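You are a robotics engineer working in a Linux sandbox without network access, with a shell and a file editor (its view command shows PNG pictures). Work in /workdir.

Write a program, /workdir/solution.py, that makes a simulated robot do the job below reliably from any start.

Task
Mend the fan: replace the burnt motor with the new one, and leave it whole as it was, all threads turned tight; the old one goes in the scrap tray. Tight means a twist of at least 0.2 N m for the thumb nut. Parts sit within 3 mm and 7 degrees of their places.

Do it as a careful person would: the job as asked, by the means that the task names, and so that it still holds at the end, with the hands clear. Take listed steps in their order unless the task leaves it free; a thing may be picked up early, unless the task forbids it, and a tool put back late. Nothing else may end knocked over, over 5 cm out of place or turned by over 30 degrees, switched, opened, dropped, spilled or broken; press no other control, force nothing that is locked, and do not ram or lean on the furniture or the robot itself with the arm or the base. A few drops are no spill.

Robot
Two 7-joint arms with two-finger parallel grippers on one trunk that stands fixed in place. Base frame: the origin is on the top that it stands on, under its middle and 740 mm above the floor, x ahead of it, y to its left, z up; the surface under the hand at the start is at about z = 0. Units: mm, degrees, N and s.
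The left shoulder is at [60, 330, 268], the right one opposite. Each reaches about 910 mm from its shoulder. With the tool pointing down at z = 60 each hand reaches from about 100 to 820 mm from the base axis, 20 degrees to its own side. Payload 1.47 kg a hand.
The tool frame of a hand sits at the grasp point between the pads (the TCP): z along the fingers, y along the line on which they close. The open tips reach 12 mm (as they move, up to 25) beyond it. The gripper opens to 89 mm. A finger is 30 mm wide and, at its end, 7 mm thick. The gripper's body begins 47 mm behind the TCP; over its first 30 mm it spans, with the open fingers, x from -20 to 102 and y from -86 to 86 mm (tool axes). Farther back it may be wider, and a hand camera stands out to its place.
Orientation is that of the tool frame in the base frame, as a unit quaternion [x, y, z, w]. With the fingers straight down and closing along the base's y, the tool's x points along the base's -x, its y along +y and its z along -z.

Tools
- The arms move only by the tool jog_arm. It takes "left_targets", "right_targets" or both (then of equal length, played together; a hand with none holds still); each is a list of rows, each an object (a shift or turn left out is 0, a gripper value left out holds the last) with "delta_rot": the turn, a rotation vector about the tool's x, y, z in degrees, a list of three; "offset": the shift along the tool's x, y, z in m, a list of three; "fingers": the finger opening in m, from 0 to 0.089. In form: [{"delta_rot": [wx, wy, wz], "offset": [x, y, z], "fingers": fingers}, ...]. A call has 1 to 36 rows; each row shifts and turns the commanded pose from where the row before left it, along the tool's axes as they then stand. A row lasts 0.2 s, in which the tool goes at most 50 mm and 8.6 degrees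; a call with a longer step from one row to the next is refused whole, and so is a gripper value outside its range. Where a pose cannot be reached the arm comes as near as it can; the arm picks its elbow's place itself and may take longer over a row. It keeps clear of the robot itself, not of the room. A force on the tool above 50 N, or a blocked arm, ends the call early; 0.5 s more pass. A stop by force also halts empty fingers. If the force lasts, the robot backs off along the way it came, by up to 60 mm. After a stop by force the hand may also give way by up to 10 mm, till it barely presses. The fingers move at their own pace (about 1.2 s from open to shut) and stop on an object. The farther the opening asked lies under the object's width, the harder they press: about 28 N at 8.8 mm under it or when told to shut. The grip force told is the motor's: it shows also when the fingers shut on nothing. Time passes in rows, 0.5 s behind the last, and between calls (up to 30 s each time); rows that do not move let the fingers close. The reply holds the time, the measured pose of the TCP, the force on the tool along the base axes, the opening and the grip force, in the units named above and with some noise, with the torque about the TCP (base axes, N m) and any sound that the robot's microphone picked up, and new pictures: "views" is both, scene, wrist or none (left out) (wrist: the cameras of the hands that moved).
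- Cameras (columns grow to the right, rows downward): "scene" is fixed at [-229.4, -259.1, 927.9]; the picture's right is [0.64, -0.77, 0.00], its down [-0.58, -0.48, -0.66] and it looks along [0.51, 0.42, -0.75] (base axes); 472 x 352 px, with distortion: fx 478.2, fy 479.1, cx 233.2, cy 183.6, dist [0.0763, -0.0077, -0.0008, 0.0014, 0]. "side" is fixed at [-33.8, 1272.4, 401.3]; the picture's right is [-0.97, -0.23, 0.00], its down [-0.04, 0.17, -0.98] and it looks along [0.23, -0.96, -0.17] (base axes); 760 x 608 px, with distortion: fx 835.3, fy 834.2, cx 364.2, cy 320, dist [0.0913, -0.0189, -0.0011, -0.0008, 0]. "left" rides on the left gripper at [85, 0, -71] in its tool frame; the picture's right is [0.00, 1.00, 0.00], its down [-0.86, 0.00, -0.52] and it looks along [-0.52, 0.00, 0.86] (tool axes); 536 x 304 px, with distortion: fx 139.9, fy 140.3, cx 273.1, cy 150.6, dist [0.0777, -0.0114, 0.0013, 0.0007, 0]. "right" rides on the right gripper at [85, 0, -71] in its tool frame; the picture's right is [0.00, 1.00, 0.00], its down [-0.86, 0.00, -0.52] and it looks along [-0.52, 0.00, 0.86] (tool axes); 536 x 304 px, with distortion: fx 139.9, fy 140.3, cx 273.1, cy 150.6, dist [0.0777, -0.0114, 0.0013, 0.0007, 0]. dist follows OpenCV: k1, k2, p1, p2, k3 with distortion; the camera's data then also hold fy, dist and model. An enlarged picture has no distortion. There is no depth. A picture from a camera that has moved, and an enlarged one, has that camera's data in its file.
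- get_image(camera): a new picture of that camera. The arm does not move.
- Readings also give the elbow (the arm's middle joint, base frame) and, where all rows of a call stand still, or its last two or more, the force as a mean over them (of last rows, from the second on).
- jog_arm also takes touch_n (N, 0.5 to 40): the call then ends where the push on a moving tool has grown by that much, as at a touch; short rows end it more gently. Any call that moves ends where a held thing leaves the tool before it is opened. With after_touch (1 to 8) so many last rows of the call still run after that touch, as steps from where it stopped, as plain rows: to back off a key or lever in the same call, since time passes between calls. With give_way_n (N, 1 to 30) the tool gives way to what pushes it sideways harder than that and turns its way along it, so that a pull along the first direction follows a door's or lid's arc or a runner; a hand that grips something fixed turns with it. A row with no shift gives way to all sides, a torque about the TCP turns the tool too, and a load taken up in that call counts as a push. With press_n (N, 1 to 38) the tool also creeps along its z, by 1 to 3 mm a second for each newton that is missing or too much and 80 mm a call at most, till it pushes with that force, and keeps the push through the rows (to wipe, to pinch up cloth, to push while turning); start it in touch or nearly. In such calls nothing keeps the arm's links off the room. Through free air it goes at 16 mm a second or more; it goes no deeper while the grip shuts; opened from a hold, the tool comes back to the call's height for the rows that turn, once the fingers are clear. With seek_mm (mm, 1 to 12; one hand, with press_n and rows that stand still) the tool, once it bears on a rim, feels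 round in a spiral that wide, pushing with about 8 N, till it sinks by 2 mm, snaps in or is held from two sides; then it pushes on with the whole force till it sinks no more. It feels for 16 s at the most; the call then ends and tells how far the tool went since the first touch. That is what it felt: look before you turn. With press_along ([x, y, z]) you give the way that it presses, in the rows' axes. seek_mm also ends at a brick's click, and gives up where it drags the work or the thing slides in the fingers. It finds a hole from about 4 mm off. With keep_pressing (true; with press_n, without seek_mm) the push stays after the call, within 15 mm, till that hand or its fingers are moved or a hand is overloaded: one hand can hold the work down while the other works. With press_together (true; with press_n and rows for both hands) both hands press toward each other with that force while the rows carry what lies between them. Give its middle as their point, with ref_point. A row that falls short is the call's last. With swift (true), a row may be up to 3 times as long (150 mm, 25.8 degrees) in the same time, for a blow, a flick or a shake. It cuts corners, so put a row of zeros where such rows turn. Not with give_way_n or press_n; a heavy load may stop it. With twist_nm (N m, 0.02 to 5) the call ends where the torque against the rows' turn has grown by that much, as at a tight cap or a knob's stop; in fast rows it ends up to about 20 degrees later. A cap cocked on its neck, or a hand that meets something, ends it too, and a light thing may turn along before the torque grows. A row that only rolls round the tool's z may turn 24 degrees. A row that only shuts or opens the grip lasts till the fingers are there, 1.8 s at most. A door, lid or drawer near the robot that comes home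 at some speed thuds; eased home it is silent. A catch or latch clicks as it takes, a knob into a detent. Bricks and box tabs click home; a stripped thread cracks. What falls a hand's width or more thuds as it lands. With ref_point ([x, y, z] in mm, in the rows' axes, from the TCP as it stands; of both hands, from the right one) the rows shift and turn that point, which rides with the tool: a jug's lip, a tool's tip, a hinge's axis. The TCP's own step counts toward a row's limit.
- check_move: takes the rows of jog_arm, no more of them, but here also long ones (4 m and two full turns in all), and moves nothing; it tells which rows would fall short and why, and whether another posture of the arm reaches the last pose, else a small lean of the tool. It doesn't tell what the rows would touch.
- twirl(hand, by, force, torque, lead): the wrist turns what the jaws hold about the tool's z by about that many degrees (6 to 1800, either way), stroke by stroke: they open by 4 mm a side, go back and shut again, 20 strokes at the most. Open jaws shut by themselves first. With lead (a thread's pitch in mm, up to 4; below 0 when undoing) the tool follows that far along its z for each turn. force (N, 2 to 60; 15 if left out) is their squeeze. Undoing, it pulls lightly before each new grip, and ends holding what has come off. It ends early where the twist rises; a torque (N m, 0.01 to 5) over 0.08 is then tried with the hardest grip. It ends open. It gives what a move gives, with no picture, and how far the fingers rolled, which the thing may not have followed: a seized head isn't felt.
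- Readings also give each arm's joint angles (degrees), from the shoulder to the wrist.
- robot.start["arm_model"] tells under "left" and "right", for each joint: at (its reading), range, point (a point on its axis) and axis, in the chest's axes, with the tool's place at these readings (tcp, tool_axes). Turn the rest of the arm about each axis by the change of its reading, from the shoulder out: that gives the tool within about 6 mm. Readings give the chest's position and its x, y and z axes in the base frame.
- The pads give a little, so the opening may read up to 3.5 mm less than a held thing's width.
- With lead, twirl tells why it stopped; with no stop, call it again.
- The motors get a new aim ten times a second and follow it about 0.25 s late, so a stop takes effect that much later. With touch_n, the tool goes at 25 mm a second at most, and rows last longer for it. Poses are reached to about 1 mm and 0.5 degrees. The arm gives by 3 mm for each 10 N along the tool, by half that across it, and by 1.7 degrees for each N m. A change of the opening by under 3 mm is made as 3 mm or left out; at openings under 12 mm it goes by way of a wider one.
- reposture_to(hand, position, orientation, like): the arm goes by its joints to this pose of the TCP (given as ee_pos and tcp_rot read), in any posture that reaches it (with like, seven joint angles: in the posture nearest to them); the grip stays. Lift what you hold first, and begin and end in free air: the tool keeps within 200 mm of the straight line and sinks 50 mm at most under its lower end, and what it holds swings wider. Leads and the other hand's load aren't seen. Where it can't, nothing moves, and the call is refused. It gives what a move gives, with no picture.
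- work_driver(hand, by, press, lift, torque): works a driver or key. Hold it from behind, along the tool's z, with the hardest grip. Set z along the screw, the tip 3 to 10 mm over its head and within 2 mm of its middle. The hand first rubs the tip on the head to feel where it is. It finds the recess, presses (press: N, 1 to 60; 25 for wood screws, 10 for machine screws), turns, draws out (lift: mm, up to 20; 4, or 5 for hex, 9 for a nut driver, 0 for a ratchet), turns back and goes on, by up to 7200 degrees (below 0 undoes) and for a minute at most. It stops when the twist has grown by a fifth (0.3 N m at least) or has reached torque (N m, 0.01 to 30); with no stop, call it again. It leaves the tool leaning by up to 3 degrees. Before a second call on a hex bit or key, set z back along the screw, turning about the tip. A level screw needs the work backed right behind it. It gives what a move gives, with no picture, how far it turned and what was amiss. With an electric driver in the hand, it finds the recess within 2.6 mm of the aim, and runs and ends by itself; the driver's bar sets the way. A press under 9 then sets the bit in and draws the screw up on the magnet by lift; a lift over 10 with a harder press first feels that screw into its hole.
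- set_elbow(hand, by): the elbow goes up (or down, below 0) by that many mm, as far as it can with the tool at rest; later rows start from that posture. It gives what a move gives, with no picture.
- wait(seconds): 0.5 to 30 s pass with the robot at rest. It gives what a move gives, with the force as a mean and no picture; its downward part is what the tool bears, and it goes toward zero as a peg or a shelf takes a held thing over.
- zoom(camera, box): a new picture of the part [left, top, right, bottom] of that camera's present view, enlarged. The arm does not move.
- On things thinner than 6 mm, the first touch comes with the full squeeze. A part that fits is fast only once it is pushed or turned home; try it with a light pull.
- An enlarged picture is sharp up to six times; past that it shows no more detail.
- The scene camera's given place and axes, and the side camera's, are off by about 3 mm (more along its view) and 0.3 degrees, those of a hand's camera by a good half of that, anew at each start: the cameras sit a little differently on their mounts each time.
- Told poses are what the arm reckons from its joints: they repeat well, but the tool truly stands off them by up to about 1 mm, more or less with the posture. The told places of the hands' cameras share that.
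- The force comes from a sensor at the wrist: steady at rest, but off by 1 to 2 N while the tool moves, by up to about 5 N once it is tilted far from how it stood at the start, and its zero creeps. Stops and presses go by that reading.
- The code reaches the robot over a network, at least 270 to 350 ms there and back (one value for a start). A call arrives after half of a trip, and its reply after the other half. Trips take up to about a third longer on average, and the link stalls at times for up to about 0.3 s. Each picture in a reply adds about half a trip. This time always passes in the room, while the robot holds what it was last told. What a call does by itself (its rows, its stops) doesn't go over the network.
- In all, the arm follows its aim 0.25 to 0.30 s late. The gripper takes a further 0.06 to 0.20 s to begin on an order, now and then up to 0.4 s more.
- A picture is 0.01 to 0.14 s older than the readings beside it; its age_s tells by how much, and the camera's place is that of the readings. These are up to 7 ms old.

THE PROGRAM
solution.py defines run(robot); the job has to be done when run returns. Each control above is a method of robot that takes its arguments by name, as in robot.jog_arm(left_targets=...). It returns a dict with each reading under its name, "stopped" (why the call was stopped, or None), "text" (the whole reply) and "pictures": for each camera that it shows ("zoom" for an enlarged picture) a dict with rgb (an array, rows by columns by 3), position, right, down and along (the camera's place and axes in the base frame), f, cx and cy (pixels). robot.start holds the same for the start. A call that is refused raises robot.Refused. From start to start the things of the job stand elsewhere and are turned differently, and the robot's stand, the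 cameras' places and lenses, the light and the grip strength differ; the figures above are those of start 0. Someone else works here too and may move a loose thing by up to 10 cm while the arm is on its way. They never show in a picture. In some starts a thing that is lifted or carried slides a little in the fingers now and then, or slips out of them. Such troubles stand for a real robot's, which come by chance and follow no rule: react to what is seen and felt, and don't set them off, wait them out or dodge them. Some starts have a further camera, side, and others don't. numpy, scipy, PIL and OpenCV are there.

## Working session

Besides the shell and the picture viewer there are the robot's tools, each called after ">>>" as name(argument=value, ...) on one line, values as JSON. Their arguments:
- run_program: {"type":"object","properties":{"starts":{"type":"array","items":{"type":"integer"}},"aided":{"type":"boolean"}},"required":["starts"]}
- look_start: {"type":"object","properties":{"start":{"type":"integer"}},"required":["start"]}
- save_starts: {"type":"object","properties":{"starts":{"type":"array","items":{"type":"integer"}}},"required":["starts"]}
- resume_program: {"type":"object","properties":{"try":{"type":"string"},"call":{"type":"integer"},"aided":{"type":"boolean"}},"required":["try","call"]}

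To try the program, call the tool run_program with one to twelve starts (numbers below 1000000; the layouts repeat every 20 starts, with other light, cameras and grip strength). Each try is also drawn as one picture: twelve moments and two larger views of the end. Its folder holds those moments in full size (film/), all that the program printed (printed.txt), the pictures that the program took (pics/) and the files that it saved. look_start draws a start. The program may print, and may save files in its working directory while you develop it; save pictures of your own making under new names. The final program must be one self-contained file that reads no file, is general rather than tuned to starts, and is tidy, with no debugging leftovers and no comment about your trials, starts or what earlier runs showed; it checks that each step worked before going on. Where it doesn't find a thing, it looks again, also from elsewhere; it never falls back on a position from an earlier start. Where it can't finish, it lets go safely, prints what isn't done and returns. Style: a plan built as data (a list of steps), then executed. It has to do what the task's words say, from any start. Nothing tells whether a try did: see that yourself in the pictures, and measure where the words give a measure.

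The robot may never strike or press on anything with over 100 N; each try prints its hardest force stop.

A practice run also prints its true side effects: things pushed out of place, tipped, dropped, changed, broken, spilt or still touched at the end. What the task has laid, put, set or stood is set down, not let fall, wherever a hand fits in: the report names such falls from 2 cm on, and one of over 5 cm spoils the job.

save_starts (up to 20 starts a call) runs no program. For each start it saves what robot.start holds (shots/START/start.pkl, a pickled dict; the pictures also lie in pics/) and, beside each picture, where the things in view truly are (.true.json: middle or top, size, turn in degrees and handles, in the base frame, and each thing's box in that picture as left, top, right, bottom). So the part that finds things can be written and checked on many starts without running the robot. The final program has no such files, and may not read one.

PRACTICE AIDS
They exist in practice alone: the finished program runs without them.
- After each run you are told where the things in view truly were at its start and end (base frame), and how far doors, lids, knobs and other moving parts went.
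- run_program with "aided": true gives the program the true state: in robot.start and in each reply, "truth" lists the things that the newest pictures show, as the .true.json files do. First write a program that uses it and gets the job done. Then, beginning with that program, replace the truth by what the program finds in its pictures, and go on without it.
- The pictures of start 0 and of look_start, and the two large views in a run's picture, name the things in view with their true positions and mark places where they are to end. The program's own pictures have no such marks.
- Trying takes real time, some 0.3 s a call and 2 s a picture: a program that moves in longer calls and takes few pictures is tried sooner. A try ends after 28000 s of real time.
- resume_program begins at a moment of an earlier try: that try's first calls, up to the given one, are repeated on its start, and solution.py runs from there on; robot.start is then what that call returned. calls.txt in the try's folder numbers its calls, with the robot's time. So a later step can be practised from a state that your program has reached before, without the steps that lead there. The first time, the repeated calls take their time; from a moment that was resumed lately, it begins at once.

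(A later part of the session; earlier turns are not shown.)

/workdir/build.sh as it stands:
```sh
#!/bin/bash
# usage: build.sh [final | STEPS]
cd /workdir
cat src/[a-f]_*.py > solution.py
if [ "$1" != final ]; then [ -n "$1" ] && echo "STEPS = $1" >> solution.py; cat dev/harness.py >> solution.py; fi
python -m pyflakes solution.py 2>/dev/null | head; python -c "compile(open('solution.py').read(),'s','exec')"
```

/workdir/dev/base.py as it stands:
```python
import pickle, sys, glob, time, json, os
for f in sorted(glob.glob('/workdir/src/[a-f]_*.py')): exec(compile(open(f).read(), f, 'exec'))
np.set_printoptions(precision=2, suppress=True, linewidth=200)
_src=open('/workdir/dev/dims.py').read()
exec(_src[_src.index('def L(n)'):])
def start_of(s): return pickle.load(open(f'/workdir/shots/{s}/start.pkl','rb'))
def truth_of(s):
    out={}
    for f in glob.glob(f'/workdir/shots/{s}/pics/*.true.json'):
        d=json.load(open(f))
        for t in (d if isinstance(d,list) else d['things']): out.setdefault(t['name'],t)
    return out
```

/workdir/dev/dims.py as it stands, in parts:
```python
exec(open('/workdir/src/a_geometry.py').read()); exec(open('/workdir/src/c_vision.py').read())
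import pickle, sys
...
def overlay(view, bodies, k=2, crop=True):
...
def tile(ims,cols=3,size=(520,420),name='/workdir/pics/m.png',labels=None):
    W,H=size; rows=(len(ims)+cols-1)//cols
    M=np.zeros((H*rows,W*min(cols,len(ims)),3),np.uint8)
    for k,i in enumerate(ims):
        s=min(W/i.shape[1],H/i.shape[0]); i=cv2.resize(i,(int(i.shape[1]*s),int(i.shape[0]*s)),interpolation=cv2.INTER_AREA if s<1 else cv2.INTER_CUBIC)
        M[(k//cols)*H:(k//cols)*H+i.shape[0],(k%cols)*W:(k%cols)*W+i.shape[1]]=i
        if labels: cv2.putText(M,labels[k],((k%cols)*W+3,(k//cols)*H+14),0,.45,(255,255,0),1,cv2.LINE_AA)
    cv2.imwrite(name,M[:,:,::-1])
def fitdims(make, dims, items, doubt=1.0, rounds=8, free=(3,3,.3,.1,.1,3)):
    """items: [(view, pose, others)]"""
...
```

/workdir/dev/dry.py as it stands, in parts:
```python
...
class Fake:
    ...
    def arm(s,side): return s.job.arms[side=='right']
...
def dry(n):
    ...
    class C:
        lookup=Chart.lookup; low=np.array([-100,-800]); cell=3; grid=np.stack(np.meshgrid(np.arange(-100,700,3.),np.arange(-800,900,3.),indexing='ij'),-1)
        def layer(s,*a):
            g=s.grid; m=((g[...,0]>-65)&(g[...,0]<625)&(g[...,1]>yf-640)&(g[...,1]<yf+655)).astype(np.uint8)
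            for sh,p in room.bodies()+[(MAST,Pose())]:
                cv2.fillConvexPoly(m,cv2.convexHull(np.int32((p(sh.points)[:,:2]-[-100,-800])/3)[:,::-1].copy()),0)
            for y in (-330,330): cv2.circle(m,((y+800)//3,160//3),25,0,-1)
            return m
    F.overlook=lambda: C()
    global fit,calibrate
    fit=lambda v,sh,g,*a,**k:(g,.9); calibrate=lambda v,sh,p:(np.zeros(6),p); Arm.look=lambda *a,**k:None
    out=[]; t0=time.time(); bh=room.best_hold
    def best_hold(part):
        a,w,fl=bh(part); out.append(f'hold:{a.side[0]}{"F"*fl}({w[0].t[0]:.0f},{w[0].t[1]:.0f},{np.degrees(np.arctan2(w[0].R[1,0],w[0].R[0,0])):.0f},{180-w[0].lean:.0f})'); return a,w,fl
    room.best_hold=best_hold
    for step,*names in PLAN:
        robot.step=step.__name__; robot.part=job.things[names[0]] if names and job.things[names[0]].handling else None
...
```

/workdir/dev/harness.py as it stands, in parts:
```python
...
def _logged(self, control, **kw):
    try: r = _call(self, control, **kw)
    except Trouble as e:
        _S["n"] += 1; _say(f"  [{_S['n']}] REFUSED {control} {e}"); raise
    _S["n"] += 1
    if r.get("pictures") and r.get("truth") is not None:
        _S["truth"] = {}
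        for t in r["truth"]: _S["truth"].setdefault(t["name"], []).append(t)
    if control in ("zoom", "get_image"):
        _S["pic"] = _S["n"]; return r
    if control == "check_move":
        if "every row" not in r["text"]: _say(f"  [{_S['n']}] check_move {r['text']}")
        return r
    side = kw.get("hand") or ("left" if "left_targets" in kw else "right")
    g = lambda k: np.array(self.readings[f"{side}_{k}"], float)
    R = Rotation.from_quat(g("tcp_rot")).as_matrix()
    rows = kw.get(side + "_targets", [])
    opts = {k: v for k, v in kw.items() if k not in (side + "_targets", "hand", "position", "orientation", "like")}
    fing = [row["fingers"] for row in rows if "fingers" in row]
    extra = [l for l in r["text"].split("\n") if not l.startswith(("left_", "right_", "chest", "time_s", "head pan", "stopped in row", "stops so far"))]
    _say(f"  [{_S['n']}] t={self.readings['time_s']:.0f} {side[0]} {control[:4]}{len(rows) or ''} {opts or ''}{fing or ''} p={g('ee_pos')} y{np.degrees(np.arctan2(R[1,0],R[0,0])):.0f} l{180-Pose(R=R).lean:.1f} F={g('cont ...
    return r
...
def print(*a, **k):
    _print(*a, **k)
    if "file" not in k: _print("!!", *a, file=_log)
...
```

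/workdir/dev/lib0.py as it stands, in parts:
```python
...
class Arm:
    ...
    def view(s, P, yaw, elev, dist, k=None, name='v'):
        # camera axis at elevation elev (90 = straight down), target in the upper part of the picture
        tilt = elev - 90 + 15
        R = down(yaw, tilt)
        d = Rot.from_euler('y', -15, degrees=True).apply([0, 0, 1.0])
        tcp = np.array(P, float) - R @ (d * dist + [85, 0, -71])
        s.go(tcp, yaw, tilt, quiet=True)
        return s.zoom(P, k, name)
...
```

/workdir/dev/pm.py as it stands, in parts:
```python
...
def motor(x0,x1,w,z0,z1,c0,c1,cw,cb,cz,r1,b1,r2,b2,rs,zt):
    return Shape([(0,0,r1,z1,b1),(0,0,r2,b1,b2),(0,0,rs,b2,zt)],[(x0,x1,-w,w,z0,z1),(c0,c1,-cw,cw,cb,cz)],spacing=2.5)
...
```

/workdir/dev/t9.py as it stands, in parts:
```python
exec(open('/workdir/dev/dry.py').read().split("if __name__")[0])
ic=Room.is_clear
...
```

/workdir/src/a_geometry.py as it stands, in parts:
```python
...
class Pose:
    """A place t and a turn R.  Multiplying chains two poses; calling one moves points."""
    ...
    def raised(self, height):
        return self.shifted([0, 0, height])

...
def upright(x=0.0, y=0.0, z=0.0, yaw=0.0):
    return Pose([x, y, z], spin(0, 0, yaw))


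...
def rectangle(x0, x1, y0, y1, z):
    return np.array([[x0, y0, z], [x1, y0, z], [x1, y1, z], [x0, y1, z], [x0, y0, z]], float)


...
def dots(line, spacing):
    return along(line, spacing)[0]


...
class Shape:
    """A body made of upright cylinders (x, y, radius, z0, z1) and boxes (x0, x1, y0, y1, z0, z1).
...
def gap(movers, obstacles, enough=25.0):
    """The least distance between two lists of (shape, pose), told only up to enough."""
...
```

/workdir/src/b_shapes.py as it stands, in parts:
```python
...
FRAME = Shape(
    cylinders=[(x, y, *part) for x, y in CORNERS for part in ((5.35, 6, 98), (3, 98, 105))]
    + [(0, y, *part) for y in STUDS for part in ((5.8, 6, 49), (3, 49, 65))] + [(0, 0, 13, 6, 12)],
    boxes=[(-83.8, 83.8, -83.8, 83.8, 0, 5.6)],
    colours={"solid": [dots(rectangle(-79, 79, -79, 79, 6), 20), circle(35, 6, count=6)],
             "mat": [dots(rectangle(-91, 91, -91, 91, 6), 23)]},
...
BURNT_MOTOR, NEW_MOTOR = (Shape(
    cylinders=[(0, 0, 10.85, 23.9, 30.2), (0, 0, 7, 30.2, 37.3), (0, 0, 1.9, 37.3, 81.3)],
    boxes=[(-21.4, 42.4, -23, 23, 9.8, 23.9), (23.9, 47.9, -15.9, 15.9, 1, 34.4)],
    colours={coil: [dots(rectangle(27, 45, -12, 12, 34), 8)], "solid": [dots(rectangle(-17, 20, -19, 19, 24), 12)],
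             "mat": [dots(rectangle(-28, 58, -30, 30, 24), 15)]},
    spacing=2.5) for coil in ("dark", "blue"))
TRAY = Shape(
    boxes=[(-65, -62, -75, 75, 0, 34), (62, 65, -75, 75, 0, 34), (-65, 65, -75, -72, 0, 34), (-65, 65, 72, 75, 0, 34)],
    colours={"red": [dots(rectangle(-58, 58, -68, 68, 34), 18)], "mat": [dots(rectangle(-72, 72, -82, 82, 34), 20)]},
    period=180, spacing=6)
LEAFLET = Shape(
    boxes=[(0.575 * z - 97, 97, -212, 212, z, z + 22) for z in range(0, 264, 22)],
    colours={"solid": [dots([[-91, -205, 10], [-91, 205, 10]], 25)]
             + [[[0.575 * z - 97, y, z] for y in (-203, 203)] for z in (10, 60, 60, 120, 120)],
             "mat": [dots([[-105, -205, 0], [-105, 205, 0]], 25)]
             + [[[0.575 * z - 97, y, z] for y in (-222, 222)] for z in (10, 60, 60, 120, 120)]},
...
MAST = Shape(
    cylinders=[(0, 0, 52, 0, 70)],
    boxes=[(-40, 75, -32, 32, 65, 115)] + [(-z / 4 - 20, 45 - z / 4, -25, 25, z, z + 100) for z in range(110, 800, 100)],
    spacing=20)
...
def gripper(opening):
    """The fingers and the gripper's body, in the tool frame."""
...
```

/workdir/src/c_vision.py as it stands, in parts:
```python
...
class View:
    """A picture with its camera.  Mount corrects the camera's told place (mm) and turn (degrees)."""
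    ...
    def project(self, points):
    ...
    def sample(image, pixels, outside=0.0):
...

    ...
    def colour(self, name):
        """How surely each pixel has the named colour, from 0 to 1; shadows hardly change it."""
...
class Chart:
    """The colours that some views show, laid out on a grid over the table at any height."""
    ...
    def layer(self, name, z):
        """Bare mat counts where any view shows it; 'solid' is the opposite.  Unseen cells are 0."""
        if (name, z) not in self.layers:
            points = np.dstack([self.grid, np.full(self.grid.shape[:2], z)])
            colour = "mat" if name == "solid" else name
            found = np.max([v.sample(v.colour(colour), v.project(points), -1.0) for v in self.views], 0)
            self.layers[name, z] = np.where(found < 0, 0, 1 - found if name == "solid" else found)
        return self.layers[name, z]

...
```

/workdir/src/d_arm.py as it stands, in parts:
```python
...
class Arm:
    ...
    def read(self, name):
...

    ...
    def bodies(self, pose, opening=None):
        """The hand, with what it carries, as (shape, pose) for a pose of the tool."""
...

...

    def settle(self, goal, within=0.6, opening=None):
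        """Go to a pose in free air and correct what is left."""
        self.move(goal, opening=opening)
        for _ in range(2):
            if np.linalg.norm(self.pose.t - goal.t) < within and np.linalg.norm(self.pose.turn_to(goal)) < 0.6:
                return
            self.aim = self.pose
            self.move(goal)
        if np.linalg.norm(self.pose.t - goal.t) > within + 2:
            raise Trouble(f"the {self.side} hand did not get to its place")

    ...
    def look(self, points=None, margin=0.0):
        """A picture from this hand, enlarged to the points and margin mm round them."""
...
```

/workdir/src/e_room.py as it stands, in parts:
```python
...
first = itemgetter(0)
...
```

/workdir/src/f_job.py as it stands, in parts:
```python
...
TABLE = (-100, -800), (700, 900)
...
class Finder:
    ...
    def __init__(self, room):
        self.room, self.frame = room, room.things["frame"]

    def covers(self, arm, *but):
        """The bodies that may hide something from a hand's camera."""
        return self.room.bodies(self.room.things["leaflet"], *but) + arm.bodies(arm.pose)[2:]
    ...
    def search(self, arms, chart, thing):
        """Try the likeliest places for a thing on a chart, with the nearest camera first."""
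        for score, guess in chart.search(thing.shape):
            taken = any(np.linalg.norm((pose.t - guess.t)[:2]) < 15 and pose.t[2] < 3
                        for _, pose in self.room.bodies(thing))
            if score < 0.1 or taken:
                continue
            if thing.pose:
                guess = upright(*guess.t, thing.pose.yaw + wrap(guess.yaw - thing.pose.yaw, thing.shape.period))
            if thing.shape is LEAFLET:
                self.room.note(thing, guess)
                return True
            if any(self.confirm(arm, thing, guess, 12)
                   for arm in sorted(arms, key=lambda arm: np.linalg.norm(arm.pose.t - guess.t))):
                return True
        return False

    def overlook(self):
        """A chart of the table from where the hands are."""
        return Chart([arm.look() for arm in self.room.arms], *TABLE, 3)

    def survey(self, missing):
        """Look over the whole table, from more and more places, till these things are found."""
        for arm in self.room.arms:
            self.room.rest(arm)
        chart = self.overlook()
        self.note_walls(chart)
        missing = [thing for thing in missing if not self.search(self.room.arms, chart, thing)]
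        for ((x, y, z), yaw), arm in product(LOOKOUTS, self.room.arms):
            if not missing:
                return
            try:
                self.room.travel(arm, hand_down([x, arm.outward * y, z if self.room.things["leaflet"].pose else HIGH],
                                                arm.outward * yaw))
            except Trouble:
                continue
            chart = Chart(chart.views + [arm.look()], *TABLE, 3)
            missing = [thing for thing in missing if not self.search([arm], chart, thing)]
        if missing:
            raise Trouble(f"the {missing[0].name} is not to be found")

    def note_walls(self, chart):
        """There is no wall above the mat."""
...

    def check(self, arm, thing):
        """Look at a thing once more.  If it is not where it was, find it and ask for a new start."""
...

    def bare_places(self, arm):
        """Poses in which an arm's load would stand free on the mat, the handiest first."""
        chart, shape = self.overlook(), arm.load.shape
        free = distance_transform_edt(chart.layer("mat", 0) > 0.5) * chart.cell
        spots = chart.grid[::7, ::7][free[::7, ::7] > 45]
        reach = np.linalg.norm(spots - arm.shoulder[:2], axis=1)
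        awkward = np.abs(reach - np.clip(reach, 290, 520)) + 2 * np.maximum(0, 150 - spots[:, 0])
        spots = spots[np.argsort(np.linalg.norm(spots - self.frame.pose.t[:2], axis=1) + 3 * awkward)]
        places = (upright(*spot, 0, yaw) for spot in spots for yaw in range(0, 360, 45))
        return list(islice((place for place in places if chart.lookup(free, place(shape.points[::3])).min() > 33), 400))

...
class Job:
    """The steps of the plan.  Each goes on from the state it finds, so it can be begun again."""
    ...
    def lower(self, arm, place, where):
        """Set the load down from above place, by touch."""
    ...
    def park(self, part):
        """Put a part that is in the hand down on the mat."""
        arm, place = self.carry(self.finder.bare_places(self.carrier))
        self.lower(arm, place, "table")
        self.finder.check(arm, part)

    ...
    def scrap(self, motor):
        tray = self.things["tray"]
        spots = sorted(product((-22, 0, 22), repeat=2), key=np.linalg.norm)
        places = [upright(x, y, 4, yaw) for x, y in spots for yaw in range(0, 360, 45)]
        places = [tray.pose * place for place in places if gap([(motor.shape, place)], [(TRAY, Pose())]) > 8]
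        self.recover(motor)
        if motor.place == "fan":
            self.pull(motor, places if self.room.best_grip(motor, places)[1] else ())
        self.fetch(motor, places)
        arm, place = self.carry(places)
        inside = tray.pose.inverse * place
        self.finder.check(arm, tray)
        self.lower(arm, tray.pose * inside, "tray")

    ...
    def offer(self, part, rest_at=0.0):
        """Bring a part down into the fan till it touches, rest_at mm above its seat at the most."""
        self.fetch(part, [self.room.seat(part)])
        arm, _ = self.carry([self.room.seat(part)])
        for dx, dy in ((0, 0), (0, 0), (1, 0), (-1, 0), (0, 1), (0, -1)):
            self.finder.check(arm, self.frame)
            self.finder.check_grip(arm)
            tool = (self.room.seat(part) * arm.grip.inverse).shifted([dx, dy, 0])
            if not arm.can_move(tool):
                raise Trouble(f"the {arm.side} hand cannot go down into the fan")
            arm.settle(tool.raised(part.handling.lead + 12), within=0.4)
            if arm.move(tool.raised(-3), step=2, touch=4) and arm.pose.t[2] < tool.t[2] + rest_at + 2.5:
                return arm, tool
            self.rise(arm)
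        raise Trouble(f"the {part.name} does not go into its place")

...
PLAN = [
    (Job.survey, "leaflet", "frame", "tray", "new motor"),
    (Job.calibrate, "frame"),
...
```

```bash
cd /workdir && cat >> dev/base.py <<'EOF'
def pics_of(run):
    """call number -> picture dict"""
    run='/workdir/runs/'+run
    calls=[int(l.split()[0]) for l in open(run+'/calls.txt') if l.split()[-1] in('zoom','get_image')]
    files=sorted((f for f in glob.glob(run+'/pics/*.png') if not os.path.basename(f).startswith('000')),key=lambda f:int(os.path.basename(f).split('_')[0]))
    if len(calls)!=len(files): print('pictures',len(calls),len(files))
    return dict(zip(calls,files))
def pic(f):
    d=json.load(open(f[:-4]+'.json')); d['rgb']=cv2.imread(f)[:,:,::-1]; return d
def fits_of(run):
    P=pics_of(run); out=[]
    for r in pickle.load(open(f'/workdir/runs/{run}/fits.pkl','rb')):
        if r['who']=='calibrate' or r['n'] not in P: continue
        r['file']=P[r['n']]; r['run']=run; out.append(r)
    return out
def load_fit(r):
    v=View(pic(r['file']),fingers=[(gripper(round(2*o)) if 0 else gripper(round(r.get('opening',0))),Pose(t,R)) for o,t,R in r['fingers']]); v.camera=Pose(*r['camera']); v.eye=v.camera.t
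    return v,globals()[r['shape']],Pose(*r['guess']),Pose(*r['pose']),[(globals()[s],Pose(t,R)) for s,t,R in r['others'] if s]
EOF
cat > dev/t1.py <<'EOF'
exec(open('/workdir/dev/base.py').read())
P=pics_of('020_start0')
ims=[]
for a,b in ((5,6),(61,62)):
    vs=[View(pic(P[k])) for k in (a,b)]
    ch=Chart(vs,*TABLE,3)
    ims+=[v.rgb.astype(np.uint8) for v in vs]+[np.dstack([ch.layer('mat',0)*255]*3).astype(np.uint8)[::-1,::-1]]
tile(ims,3,(620,340))
EOF
python dev/t1.py
```

```text
(no output)
```

View /workdir/pics/m.png

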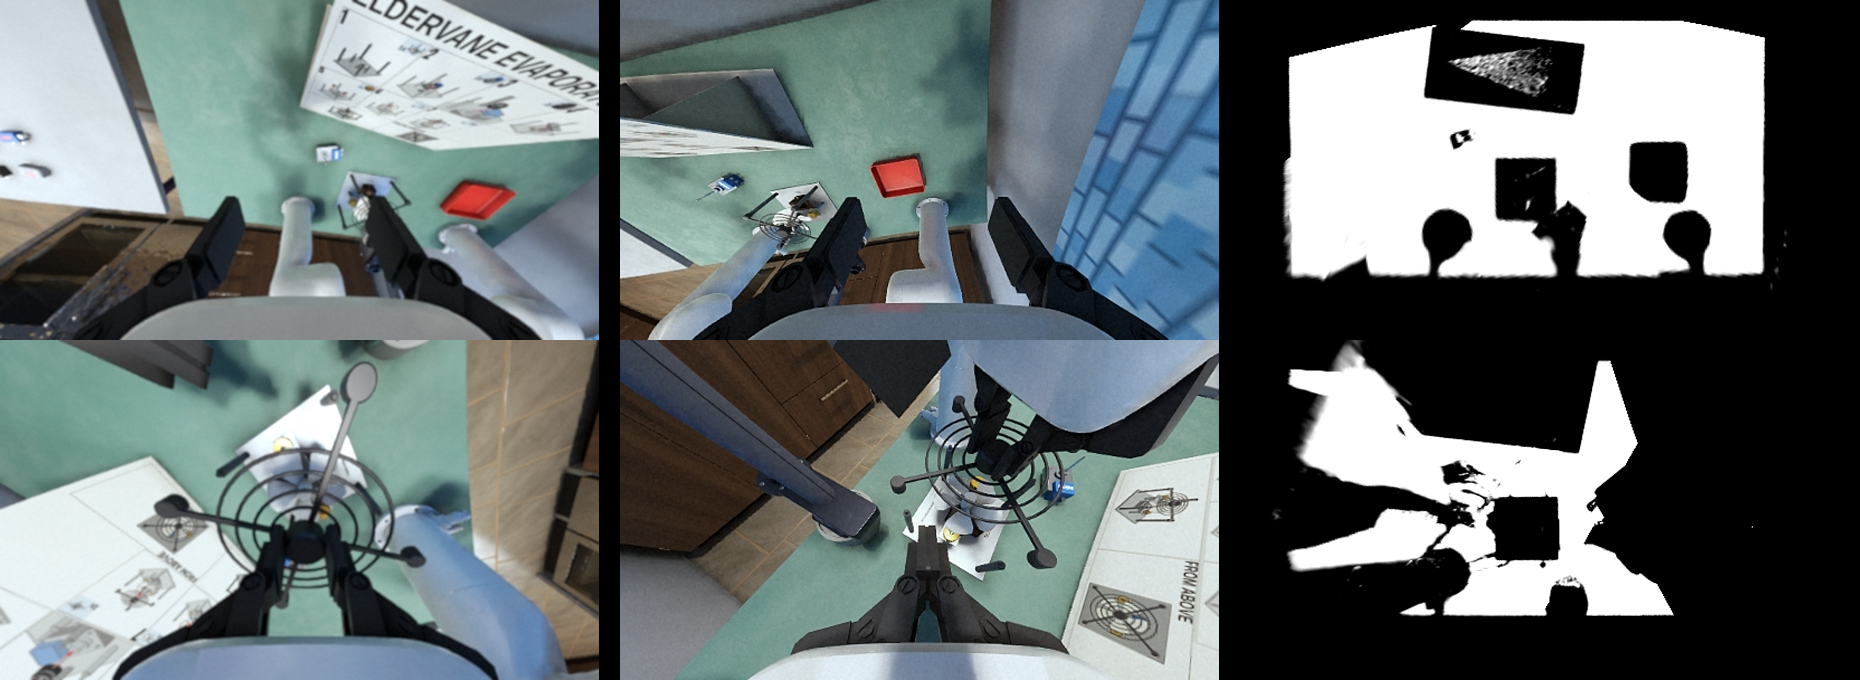

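```bash
cd /workdir && cat > dev/t1.py <<'EOF'
exec(open('/workdir/dev/base.py').read())
ims=[]
for run,ks,y in (('020_start0',(8,9,17),-250),('020_start14',(8,9,29),-500)):
    P=pics_of(run)
    for k in ks:
        v=View(pic(P[k])); ims.append(overlay(v,[(TRAY,upright(240,y))]))
        px=v.project(upright(240,y)(TRAY.colours['red'])); c=v.sample(v.rgb,px[None])[0]; print(np.percentile(np.log((c[:,0]+8)/(c[:,1]+8)),[5,50,95]),c.mean(0))
tile(ims,3,(500,420))
EOF
python dev/t1.py
```

```text
[0.85 1.55 1.85] [157.56  41.66  36.08]
[0.72 1.19 1.54] [208.22  62.91  56.43]
[1.09 1.21 1.57] [185.14  48.76  42.98]
[1.04 1.55 1.62] [137.73  30.58  28.93]
[0.92 1.43 1.57] [161.09  39.26  33.18]
[0.79 1.51 1.71] [103.32  22.9   21.13]
```

View /workdir/pics/m.png

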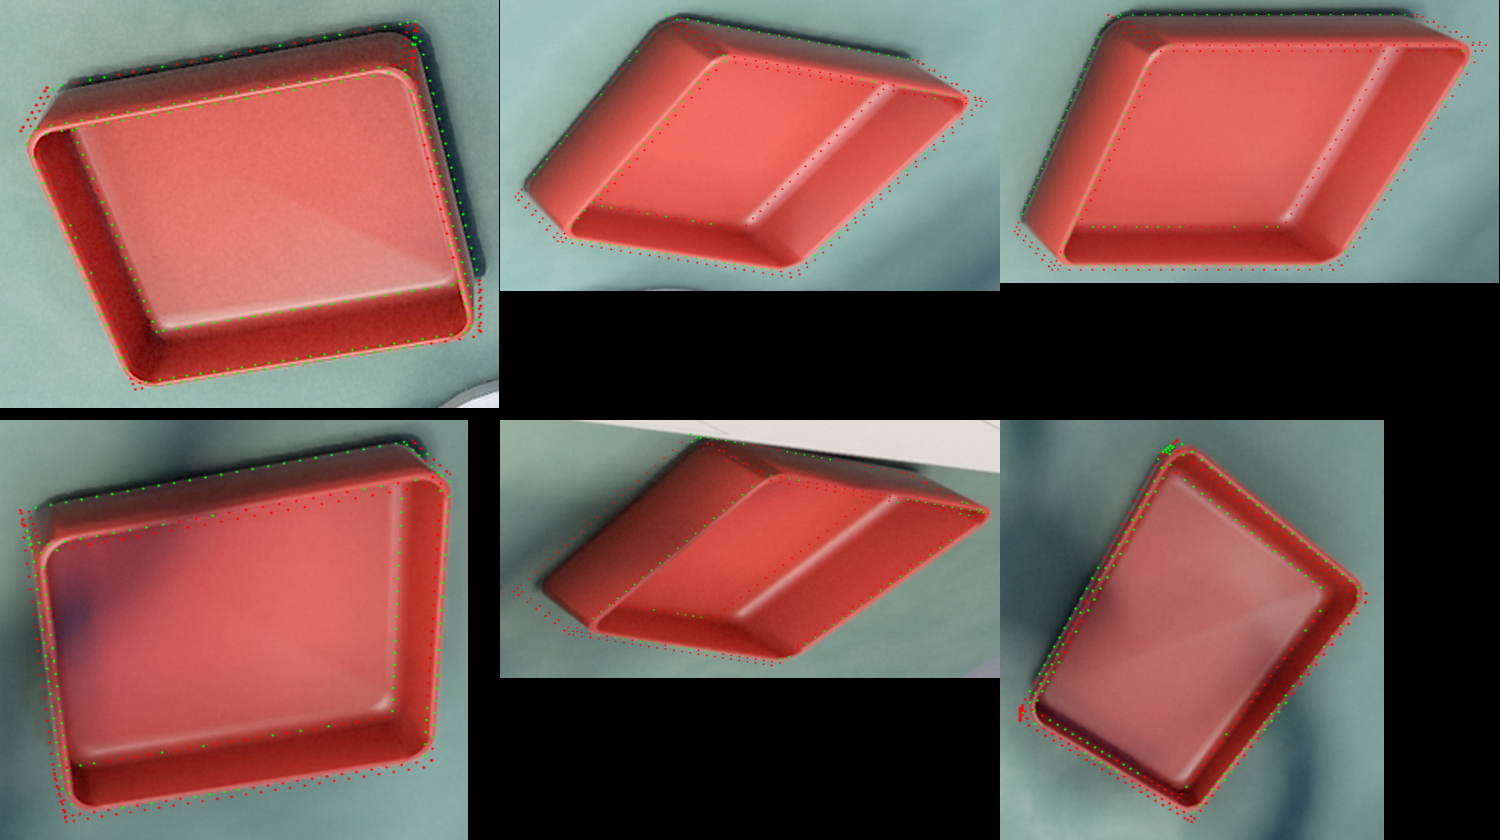

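```bash
cd /workdir && cat > dev/t1.py <<'EOF'
exec(open('/workdir/dev/base.py').read())
def make(a,b,h,t,f,c):
    return Shape(boxes=[(-a,-a+t,-b+c,b-c,0,h),(a-t,a,-b+c,b-c,0,h),(-a+c,a-c,-b,-b+t,0,h),(-a+c,a-c,b-t,b,0,h),(-a+t-.1,a-t+.1,-b+t-.1,b-t+.1,0,f)],spacing=6)
items=[]
for run,ks,y in (('020_start0',(8,9,17),-250),('020_start14',(8,29),-500)):
    P=pics_of(run)
    for k in ks:
        v=View(pic(P[k])); items.append((v,upright(240,y),[]))
sh,poses=fitdims(make,dict(a=64,b=74,h=34,t=2.2,f=4,c=6),items,doubt=2,free=(4,4,1,.2,.2,1))
ims=[overlay(v,[(sh,p)]) for (v,_,_),p in zip(items,poses)]
tile(ims,3,(500,420))
print(truth_of(0)['scrap tray'])
EOF
python dev/t1.py
```

```text
a=63.95(±0.11), b=74.60(±0.12), h=32.83(±0.17), t=2.20(±0.08), f=3.17(±0.26), c=5.85(±0.16)
   [-0.44  0.85 -0.44] -0.02 0.65
   [1.7  4.18 0.91] 0.01 0.8
   [ 0.94  0.72 -0.47] -0.08 0.77
   [ 1.86 -1.53  0.06] -0.05 0.69
   [ 1.12 -2.73  0.21] 0.02 0.66Traceback (most recent call last):
  File "/workdir/dev/t1.py", line 12, in <module>
    print(truth_of(0)['scrap tray'])
          ~~~~~~~~~~~^^^^^^^^^^^^^^
KeyError: 'scrap tray'
```

View /workdir/pics/m.png

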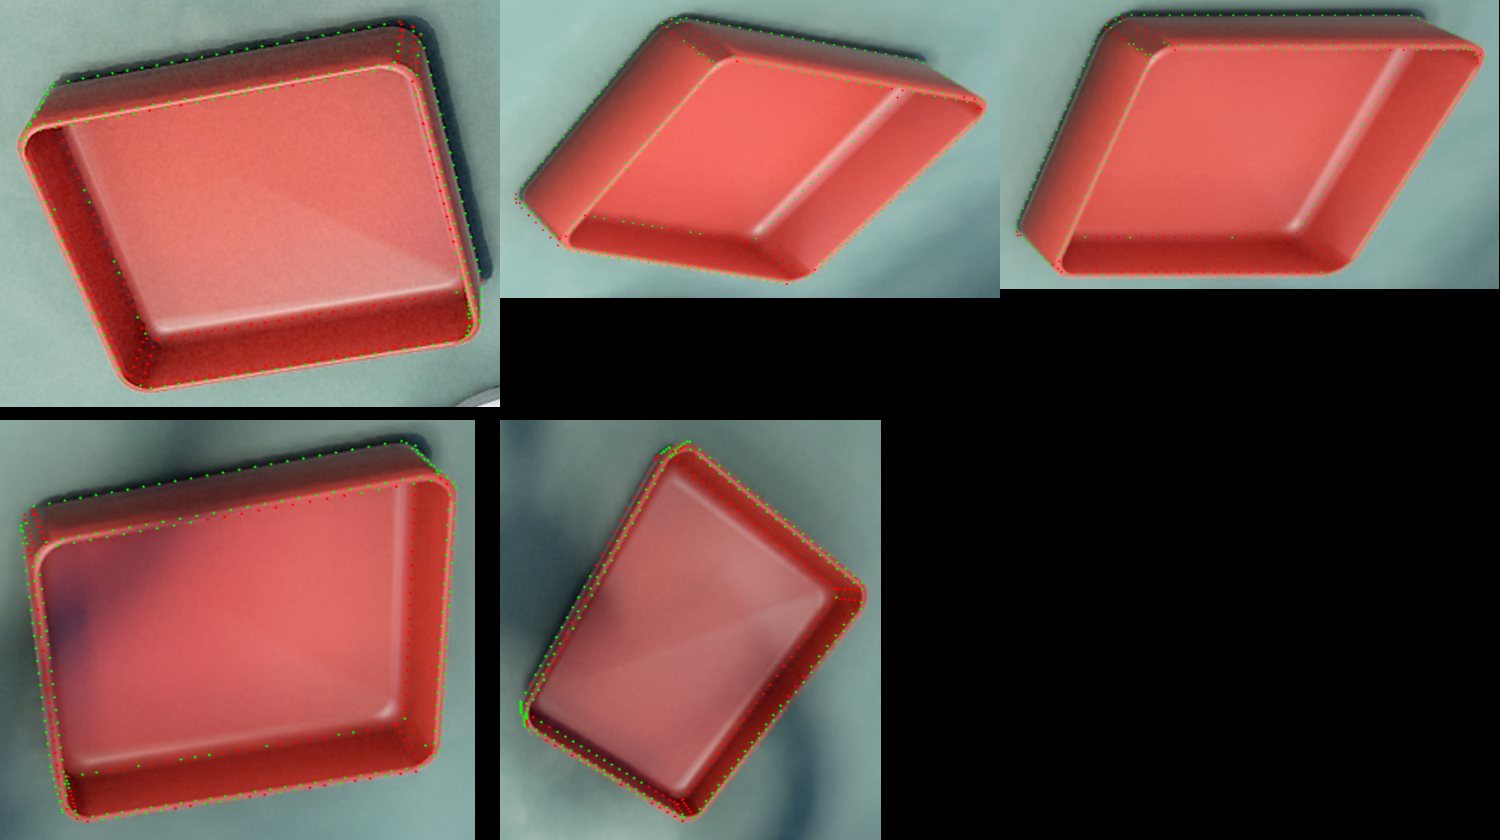

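```bash
cd /workdir && python - <<'EOF'
import re
def sub(f,a,b):
    s=open(f).read(); assert s.count(a)==1,(f,a,s.count(a)); open(f,'w').write(s.replace(a,b))
sub('src/b_shapes.py','''    boxes=[(-65, -62, -75, 75, 0, 34), (62, 65, -75, 75, 0, 34), (-65, 65, -75, -72, 0, 34), (-65, 65, 72, 75, 0, 34)],
    colours={"red": [dots(rectangle(-58, 58, -68, 68, 34), 18)], "mat": [dots(rectangle(-72, 72, -82, 82, 34), 20)]},''',
'''    boxes=[(x - 1.1, x + 1.1, -69, 69, 0, 33) for x in (-63, 63)] + [(-62, 62, -73, 73, 0, 3.5)]
    + [(-58, 58, y - 1.1, y + 1.1, 0, 33) for y in (-73.5, 73.5)],
    colours={"red": [dots(rectangle(-58, 58, -68, 68, 33), 18)], "mat": [dots(rectangle(-72, 72, -82, 82, 33), 20)]},''')
sub('src/c_vision.py','''        """Bare mat counts where any view shows it; 'solid' is the opposite.  Unseen cells are 0."""''',
'''        """Bare mat counts where any view shows it, behind or under a cell; 'solid' is where
        none shows it behind.  Unseen cells are 0."""''')
sub('src/c_vision.py','''            self.layers[name, z] = np.where(found < 0, 0, 1 - found if name == "solid" else found)
''','''            found = np.where(found < 0, 0, 1 - found if name == "solid" else found)
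            self.layers[name, z] = np.maximum(found, self.layer(name, 0)) if name == "mat" and z else found
''')
sub('src/f_job.py','''        self.room, self.frame = room, room.things["frame"]

    def covers''','''        self.room, self.frame = room, room.things["frame"]
        self.chart = None           # of the whole table, from the last survey

    def covers''')
sub('src/f_job.py','''    def overlook(self):
        """A chart of the table from where the hands are."""
        return Chart([arm.look() for arm in self.room.arms], *TABLE, 3)

''','')
sub('src/f_job.py','''        chart = self.overlook()
        self.note_walls(chart)''','''        self.chart = chart = Chart([arm.look() for arm in self.room.arms], *TABLE, 3)
        self.note_walls(chart)''')
sub('src/f_job.py','''    def bare_places(self, arm):
        """Poses in which an arm's load would stand free on the mat, the handiest first."""
        chart, shape = self.overlook(), arm.load.shape
        free = distance_transform_edt(chart.layer("mat", 0) > 0.5) * chart.cell
''','''    def watch(self, arm):
        """Check on those things on the table in whose place a camera now shows bare mat."""
        views = [each.look() for each in self.room.arms]
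        for thing in self.room.things.values():
            if thing.place == "table":
                body = thing.pose(np.vstack([points for name, points in thing.shape.colours.items() if name != "mat"]))
                if max(view.sample(view.colour("mat"), view.project(body)[None]).mean() for view in views) > 0.8:
                    self.check(arm, thing)

    def bare_places(self, arm):
        """Poses in which an arm's load would stand free on the mat, the handiest first."""
        chart, shape = self.chart, arm.load.shape
        bare = np.uint8(chart.layer("mat", 0) > 0.5)
        for body, pose in self.room.bodies():
            cells = (pose(body.points)[:, :2] - chart.low) / chart.cell
            cv2.fillConvexPoly(bare, cv2.convexHull(np.int32(cells[:, ::-1]).copy()), 0)
        free = distance_transform_edt(bare) * chart.cell
''')
sub('src/f_job.py','''        self.lower(arm, place, "table")
''','''        self.finder.watch(arm)
        self.lower(arm, place, "table")
''')
sub('src/f_job.py','''if gap([(motor.shape, place)], [(TRAY, Pose())]) > 8]''','''if gap([(motor.shape, place.raised(10))], [(TRAY, Pose())]) > 8]''')
sub('src/d_arm.py','def settle(self, goal, within=0.6, opening=None):','def settle(self, goal, within=1.0, opening=None):')
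sub('src/f_job.py','within=0.4)','within=0.7)')
sub('dev/harness.py','''    fing = ''','''    if "like" in kw and np.abs(np.array(kw["like"]) - g("joint angles")).max() > 3: opts["LIKE"] = np.array(kw["like"]).round().astype(int).tolist()
    fing = ''')
sub('dev/harness.py','''"stopped in row", "stops so far"))]''','''"stopped in row", "stops so far")) and "joints allow" not in l]''')
sub('dev/harness.py','''{(r['stopped'] or '')[:100]}''','''{(r['stopped'] or '').replace('the force on the tool changed by as much as was asked', 'TOUCH').split('; the commanded')[0][:140]}''')
sub('dev/dry.py','F.overlook=lambda: C()','F.chart=C(); F.watch=lambda a: None')
sub('dev/dry.py','for sh,p in room.bodies()+[(MAST,Pose())]:','for sh,p in [(job.things[k].shape,p) for k,p in poses.items()]+[(MAST,Pose())]:')
EOF
cat > dev/t1.py <<'EOF'
exec(open('/workdir/dev/base.py').read())
for run in ('020_start0','020_start14')+tuple('019_start%d'%k for k in (1,2,5,16,17,19)):
    P=pics_of(run); ch=Chart([View(pic(P[k])) for k in (5,6)],*TABLE,3)
    print(run,[[(round(s,2),p.t[:2].round().tolist(),round(p.yaw)) for s,p in ch.search(sh,count=2)] for sh in (TRAY,FRAME,NEW_MOTOR,LEAFLET)])
EOF
python dev/t1.py; python dev/dry.py 0 14; ./build.sh
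```

```text
020_start0 [[(0.65, [242.0, -248.0], 3), (0.35, [245.0, -152.0], 177)], [(0.83, [182.0, 115.0], 0), (0.77, [227.0, -245.0], 0)], [(0.86, [320.0, 298.0], -74), (0.6, [-55.0, 118.0], -43)], [(0.9, [506.0, 175.0], -6), (0.68, [272.0, 853.0], 90)]]
020_start14 [[(0.7, [245.0, -500.0], 177), (0.36, [251.0, -404.0], 174)], [(0.82, [185.0, -140.0], 0), (0.77, [230.0, -509.0], 0)], [(0.82, [74.0, 136.0], -69), (0.62, [-49.0, 64.0], 10)], [(0.89, [437.0, -98.0], -12), (0.64, [203.0, 604.0], 90)]]
019_start1 [[(0.62, [242.0, -197.0], 177), (0.32, [239.0, -101.0], 0)], [(0.89, [182.0, 163.0], 0), (0.75, [230.0, -197.0], 0)], [(0.59, [464.0, -743.0], 0), (0.53, [197.0, 298.0], 82)], [(0.92, [428.0, 121.0], 168), (0.68, [200.0, 898.0], 90)]]
019_start2 [[(0.74, [242.0, -350.0], 0), (0.38, [248.0, -254.0], 171)], [(0.74, [227.0, -350.0], 0), (0.73, [179.0, 10.0], 0)], [(0.34, [-10.0, 127.0], -8), (0.32, [38.0, 157.0], -110)], [(0.75, [398.0, 55.0], -3), (0.64, [236.0, 751.0], 90)]]
019_start5 [[(0.77, [242.0, -203.0], 0), (0.35, [251.0, -107.0], 177)], [(0.89, [182.0, 160.0], 0), (0.74, [227.0, -200.0], 0)], [(0.66, [191.0, 406.0], -48), (0.51, [413.0, -761.0], -2)], [(0.77, [437.0, 37.0], -3), (0.68, [203.0, 895.0], 90)]]
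019_start16 [[(0.75, [245.0, -251.0], 3), (0.35, [251.0, -155.0], 177)], [(0.79, [185.0, 112.0], 0), (0.73, [230.0, -248.0], 0)], [(0.91, [290.0, 280.0], -53), (0.6, [-49.0, 94.0], -8)], [(0.95, [521.0, 142.0], 3), (0.68, [278.0, 847.0], 90)]]
019_start17 [[(0.62, [239.0, -338.0], 177), (0.34, [248.0, -242.0], 0)], [(0.81, [224.0, -353.0], 0), (0.72, [179.0, 10.0], 0)], [(0.77, [203.0, 241.0], 148), (0.57, [2.0, 607.0], -69)], [(0.81, [437.0, -80.0], -3), (0.65, [239.0, 757.0], 90)]]
019_start19 [[(0.68, [239.0, -401.0], 177), (0.38, [242.0, -305.0], 177)], [(0.81, [227.0, -404.0], 0), (0.69, [179.0, -41.0], 0)], [(0.79, [137.0, 160.0], 0), (0.52, [62.0, -368.0], -33)], [(0.83, [401.0, 4.0], -3), (0.66, [215.0, -782.0], -90)]]
0 yf=110 motor=[317. 295.] sim=1165 cpu=15 hold:r(-30,-82,120,55) guar:l(320,460) whee:r(194,-65) burn:r firs:r(320,103) seco:r(320,40) brid:r(341,-107) grom:r(320,166) burn:r(240,-250) new:r grom:r brid:r firs:r seco:r whee:r guar:l []
14 yf=-140 motor=[ 67. 151.] sim=1197 cpu=15 hold:l(-30,82,-120,55) guar:r(215,61) whee:l(341,208) burn:l firs:l(446,187) seco:l(194,-275) brid:l(383,313) grom:l(488,229) burn:r(240,-500) new:r grom:l brid:l firs:l seco:l whee:l guar:l []
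```

```bash
cd /workdir && cat > dev/sub.py <<'EOF'
def sub(f,a,b,n=1):
    f='/workdir/'+(f if '/' in f else __import__('glob').glob('/workdir/src/'+f+'_*.py')[0][9:])
    s=open(f).read(); assert s.count(a)==n,(f,a,s.count(a)); open(f,'w').write(s.replace(a,b))
EOF
python - <<'EOF'
exec(open('/workdir/dev/sub.py').read())
sub('f','''            taken = any(np.linalg.norm((pose.t - guess.t)[:2]) < 15 and pose.t[2] < 3
                        for _, pose in self.room.bodies(thing))''','''            taken = any(np.linalg.norm(pose.t - guess.t) < 0.4 * shape.radius + 5 and pose.t[2] < 3
                        for shape, pose in self.room.bodies(thing))''')
sub('f','''        self.chart = chart = Chart([arm.look() for arm in self.room.arms], *TABLE, 3)
        self.note_walls(chart)
''','''        views = [arm.look() for arm in self.room.arms]
        self.note_walls(Chart(views, *TABLE, 3))
        bounds = np.maximum(TABLE[0], self.room.low), self.room.high
        self.chart = chart = Chart(views, *bounds, 3)
''')
sub('f','chart = Chart(chart.views + [arm.look()], *TABLE, 3)','chart = Chart(chart.views + [arm.look()], *bounds, 3)')
sub('f','(Job.survey, "leaflet", "frame", "tray", "new motor")','(Job.survey, "leaflet", "tray", "frame", "new motor")')
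EOF
./build.sh
```

```text
(no output)
```

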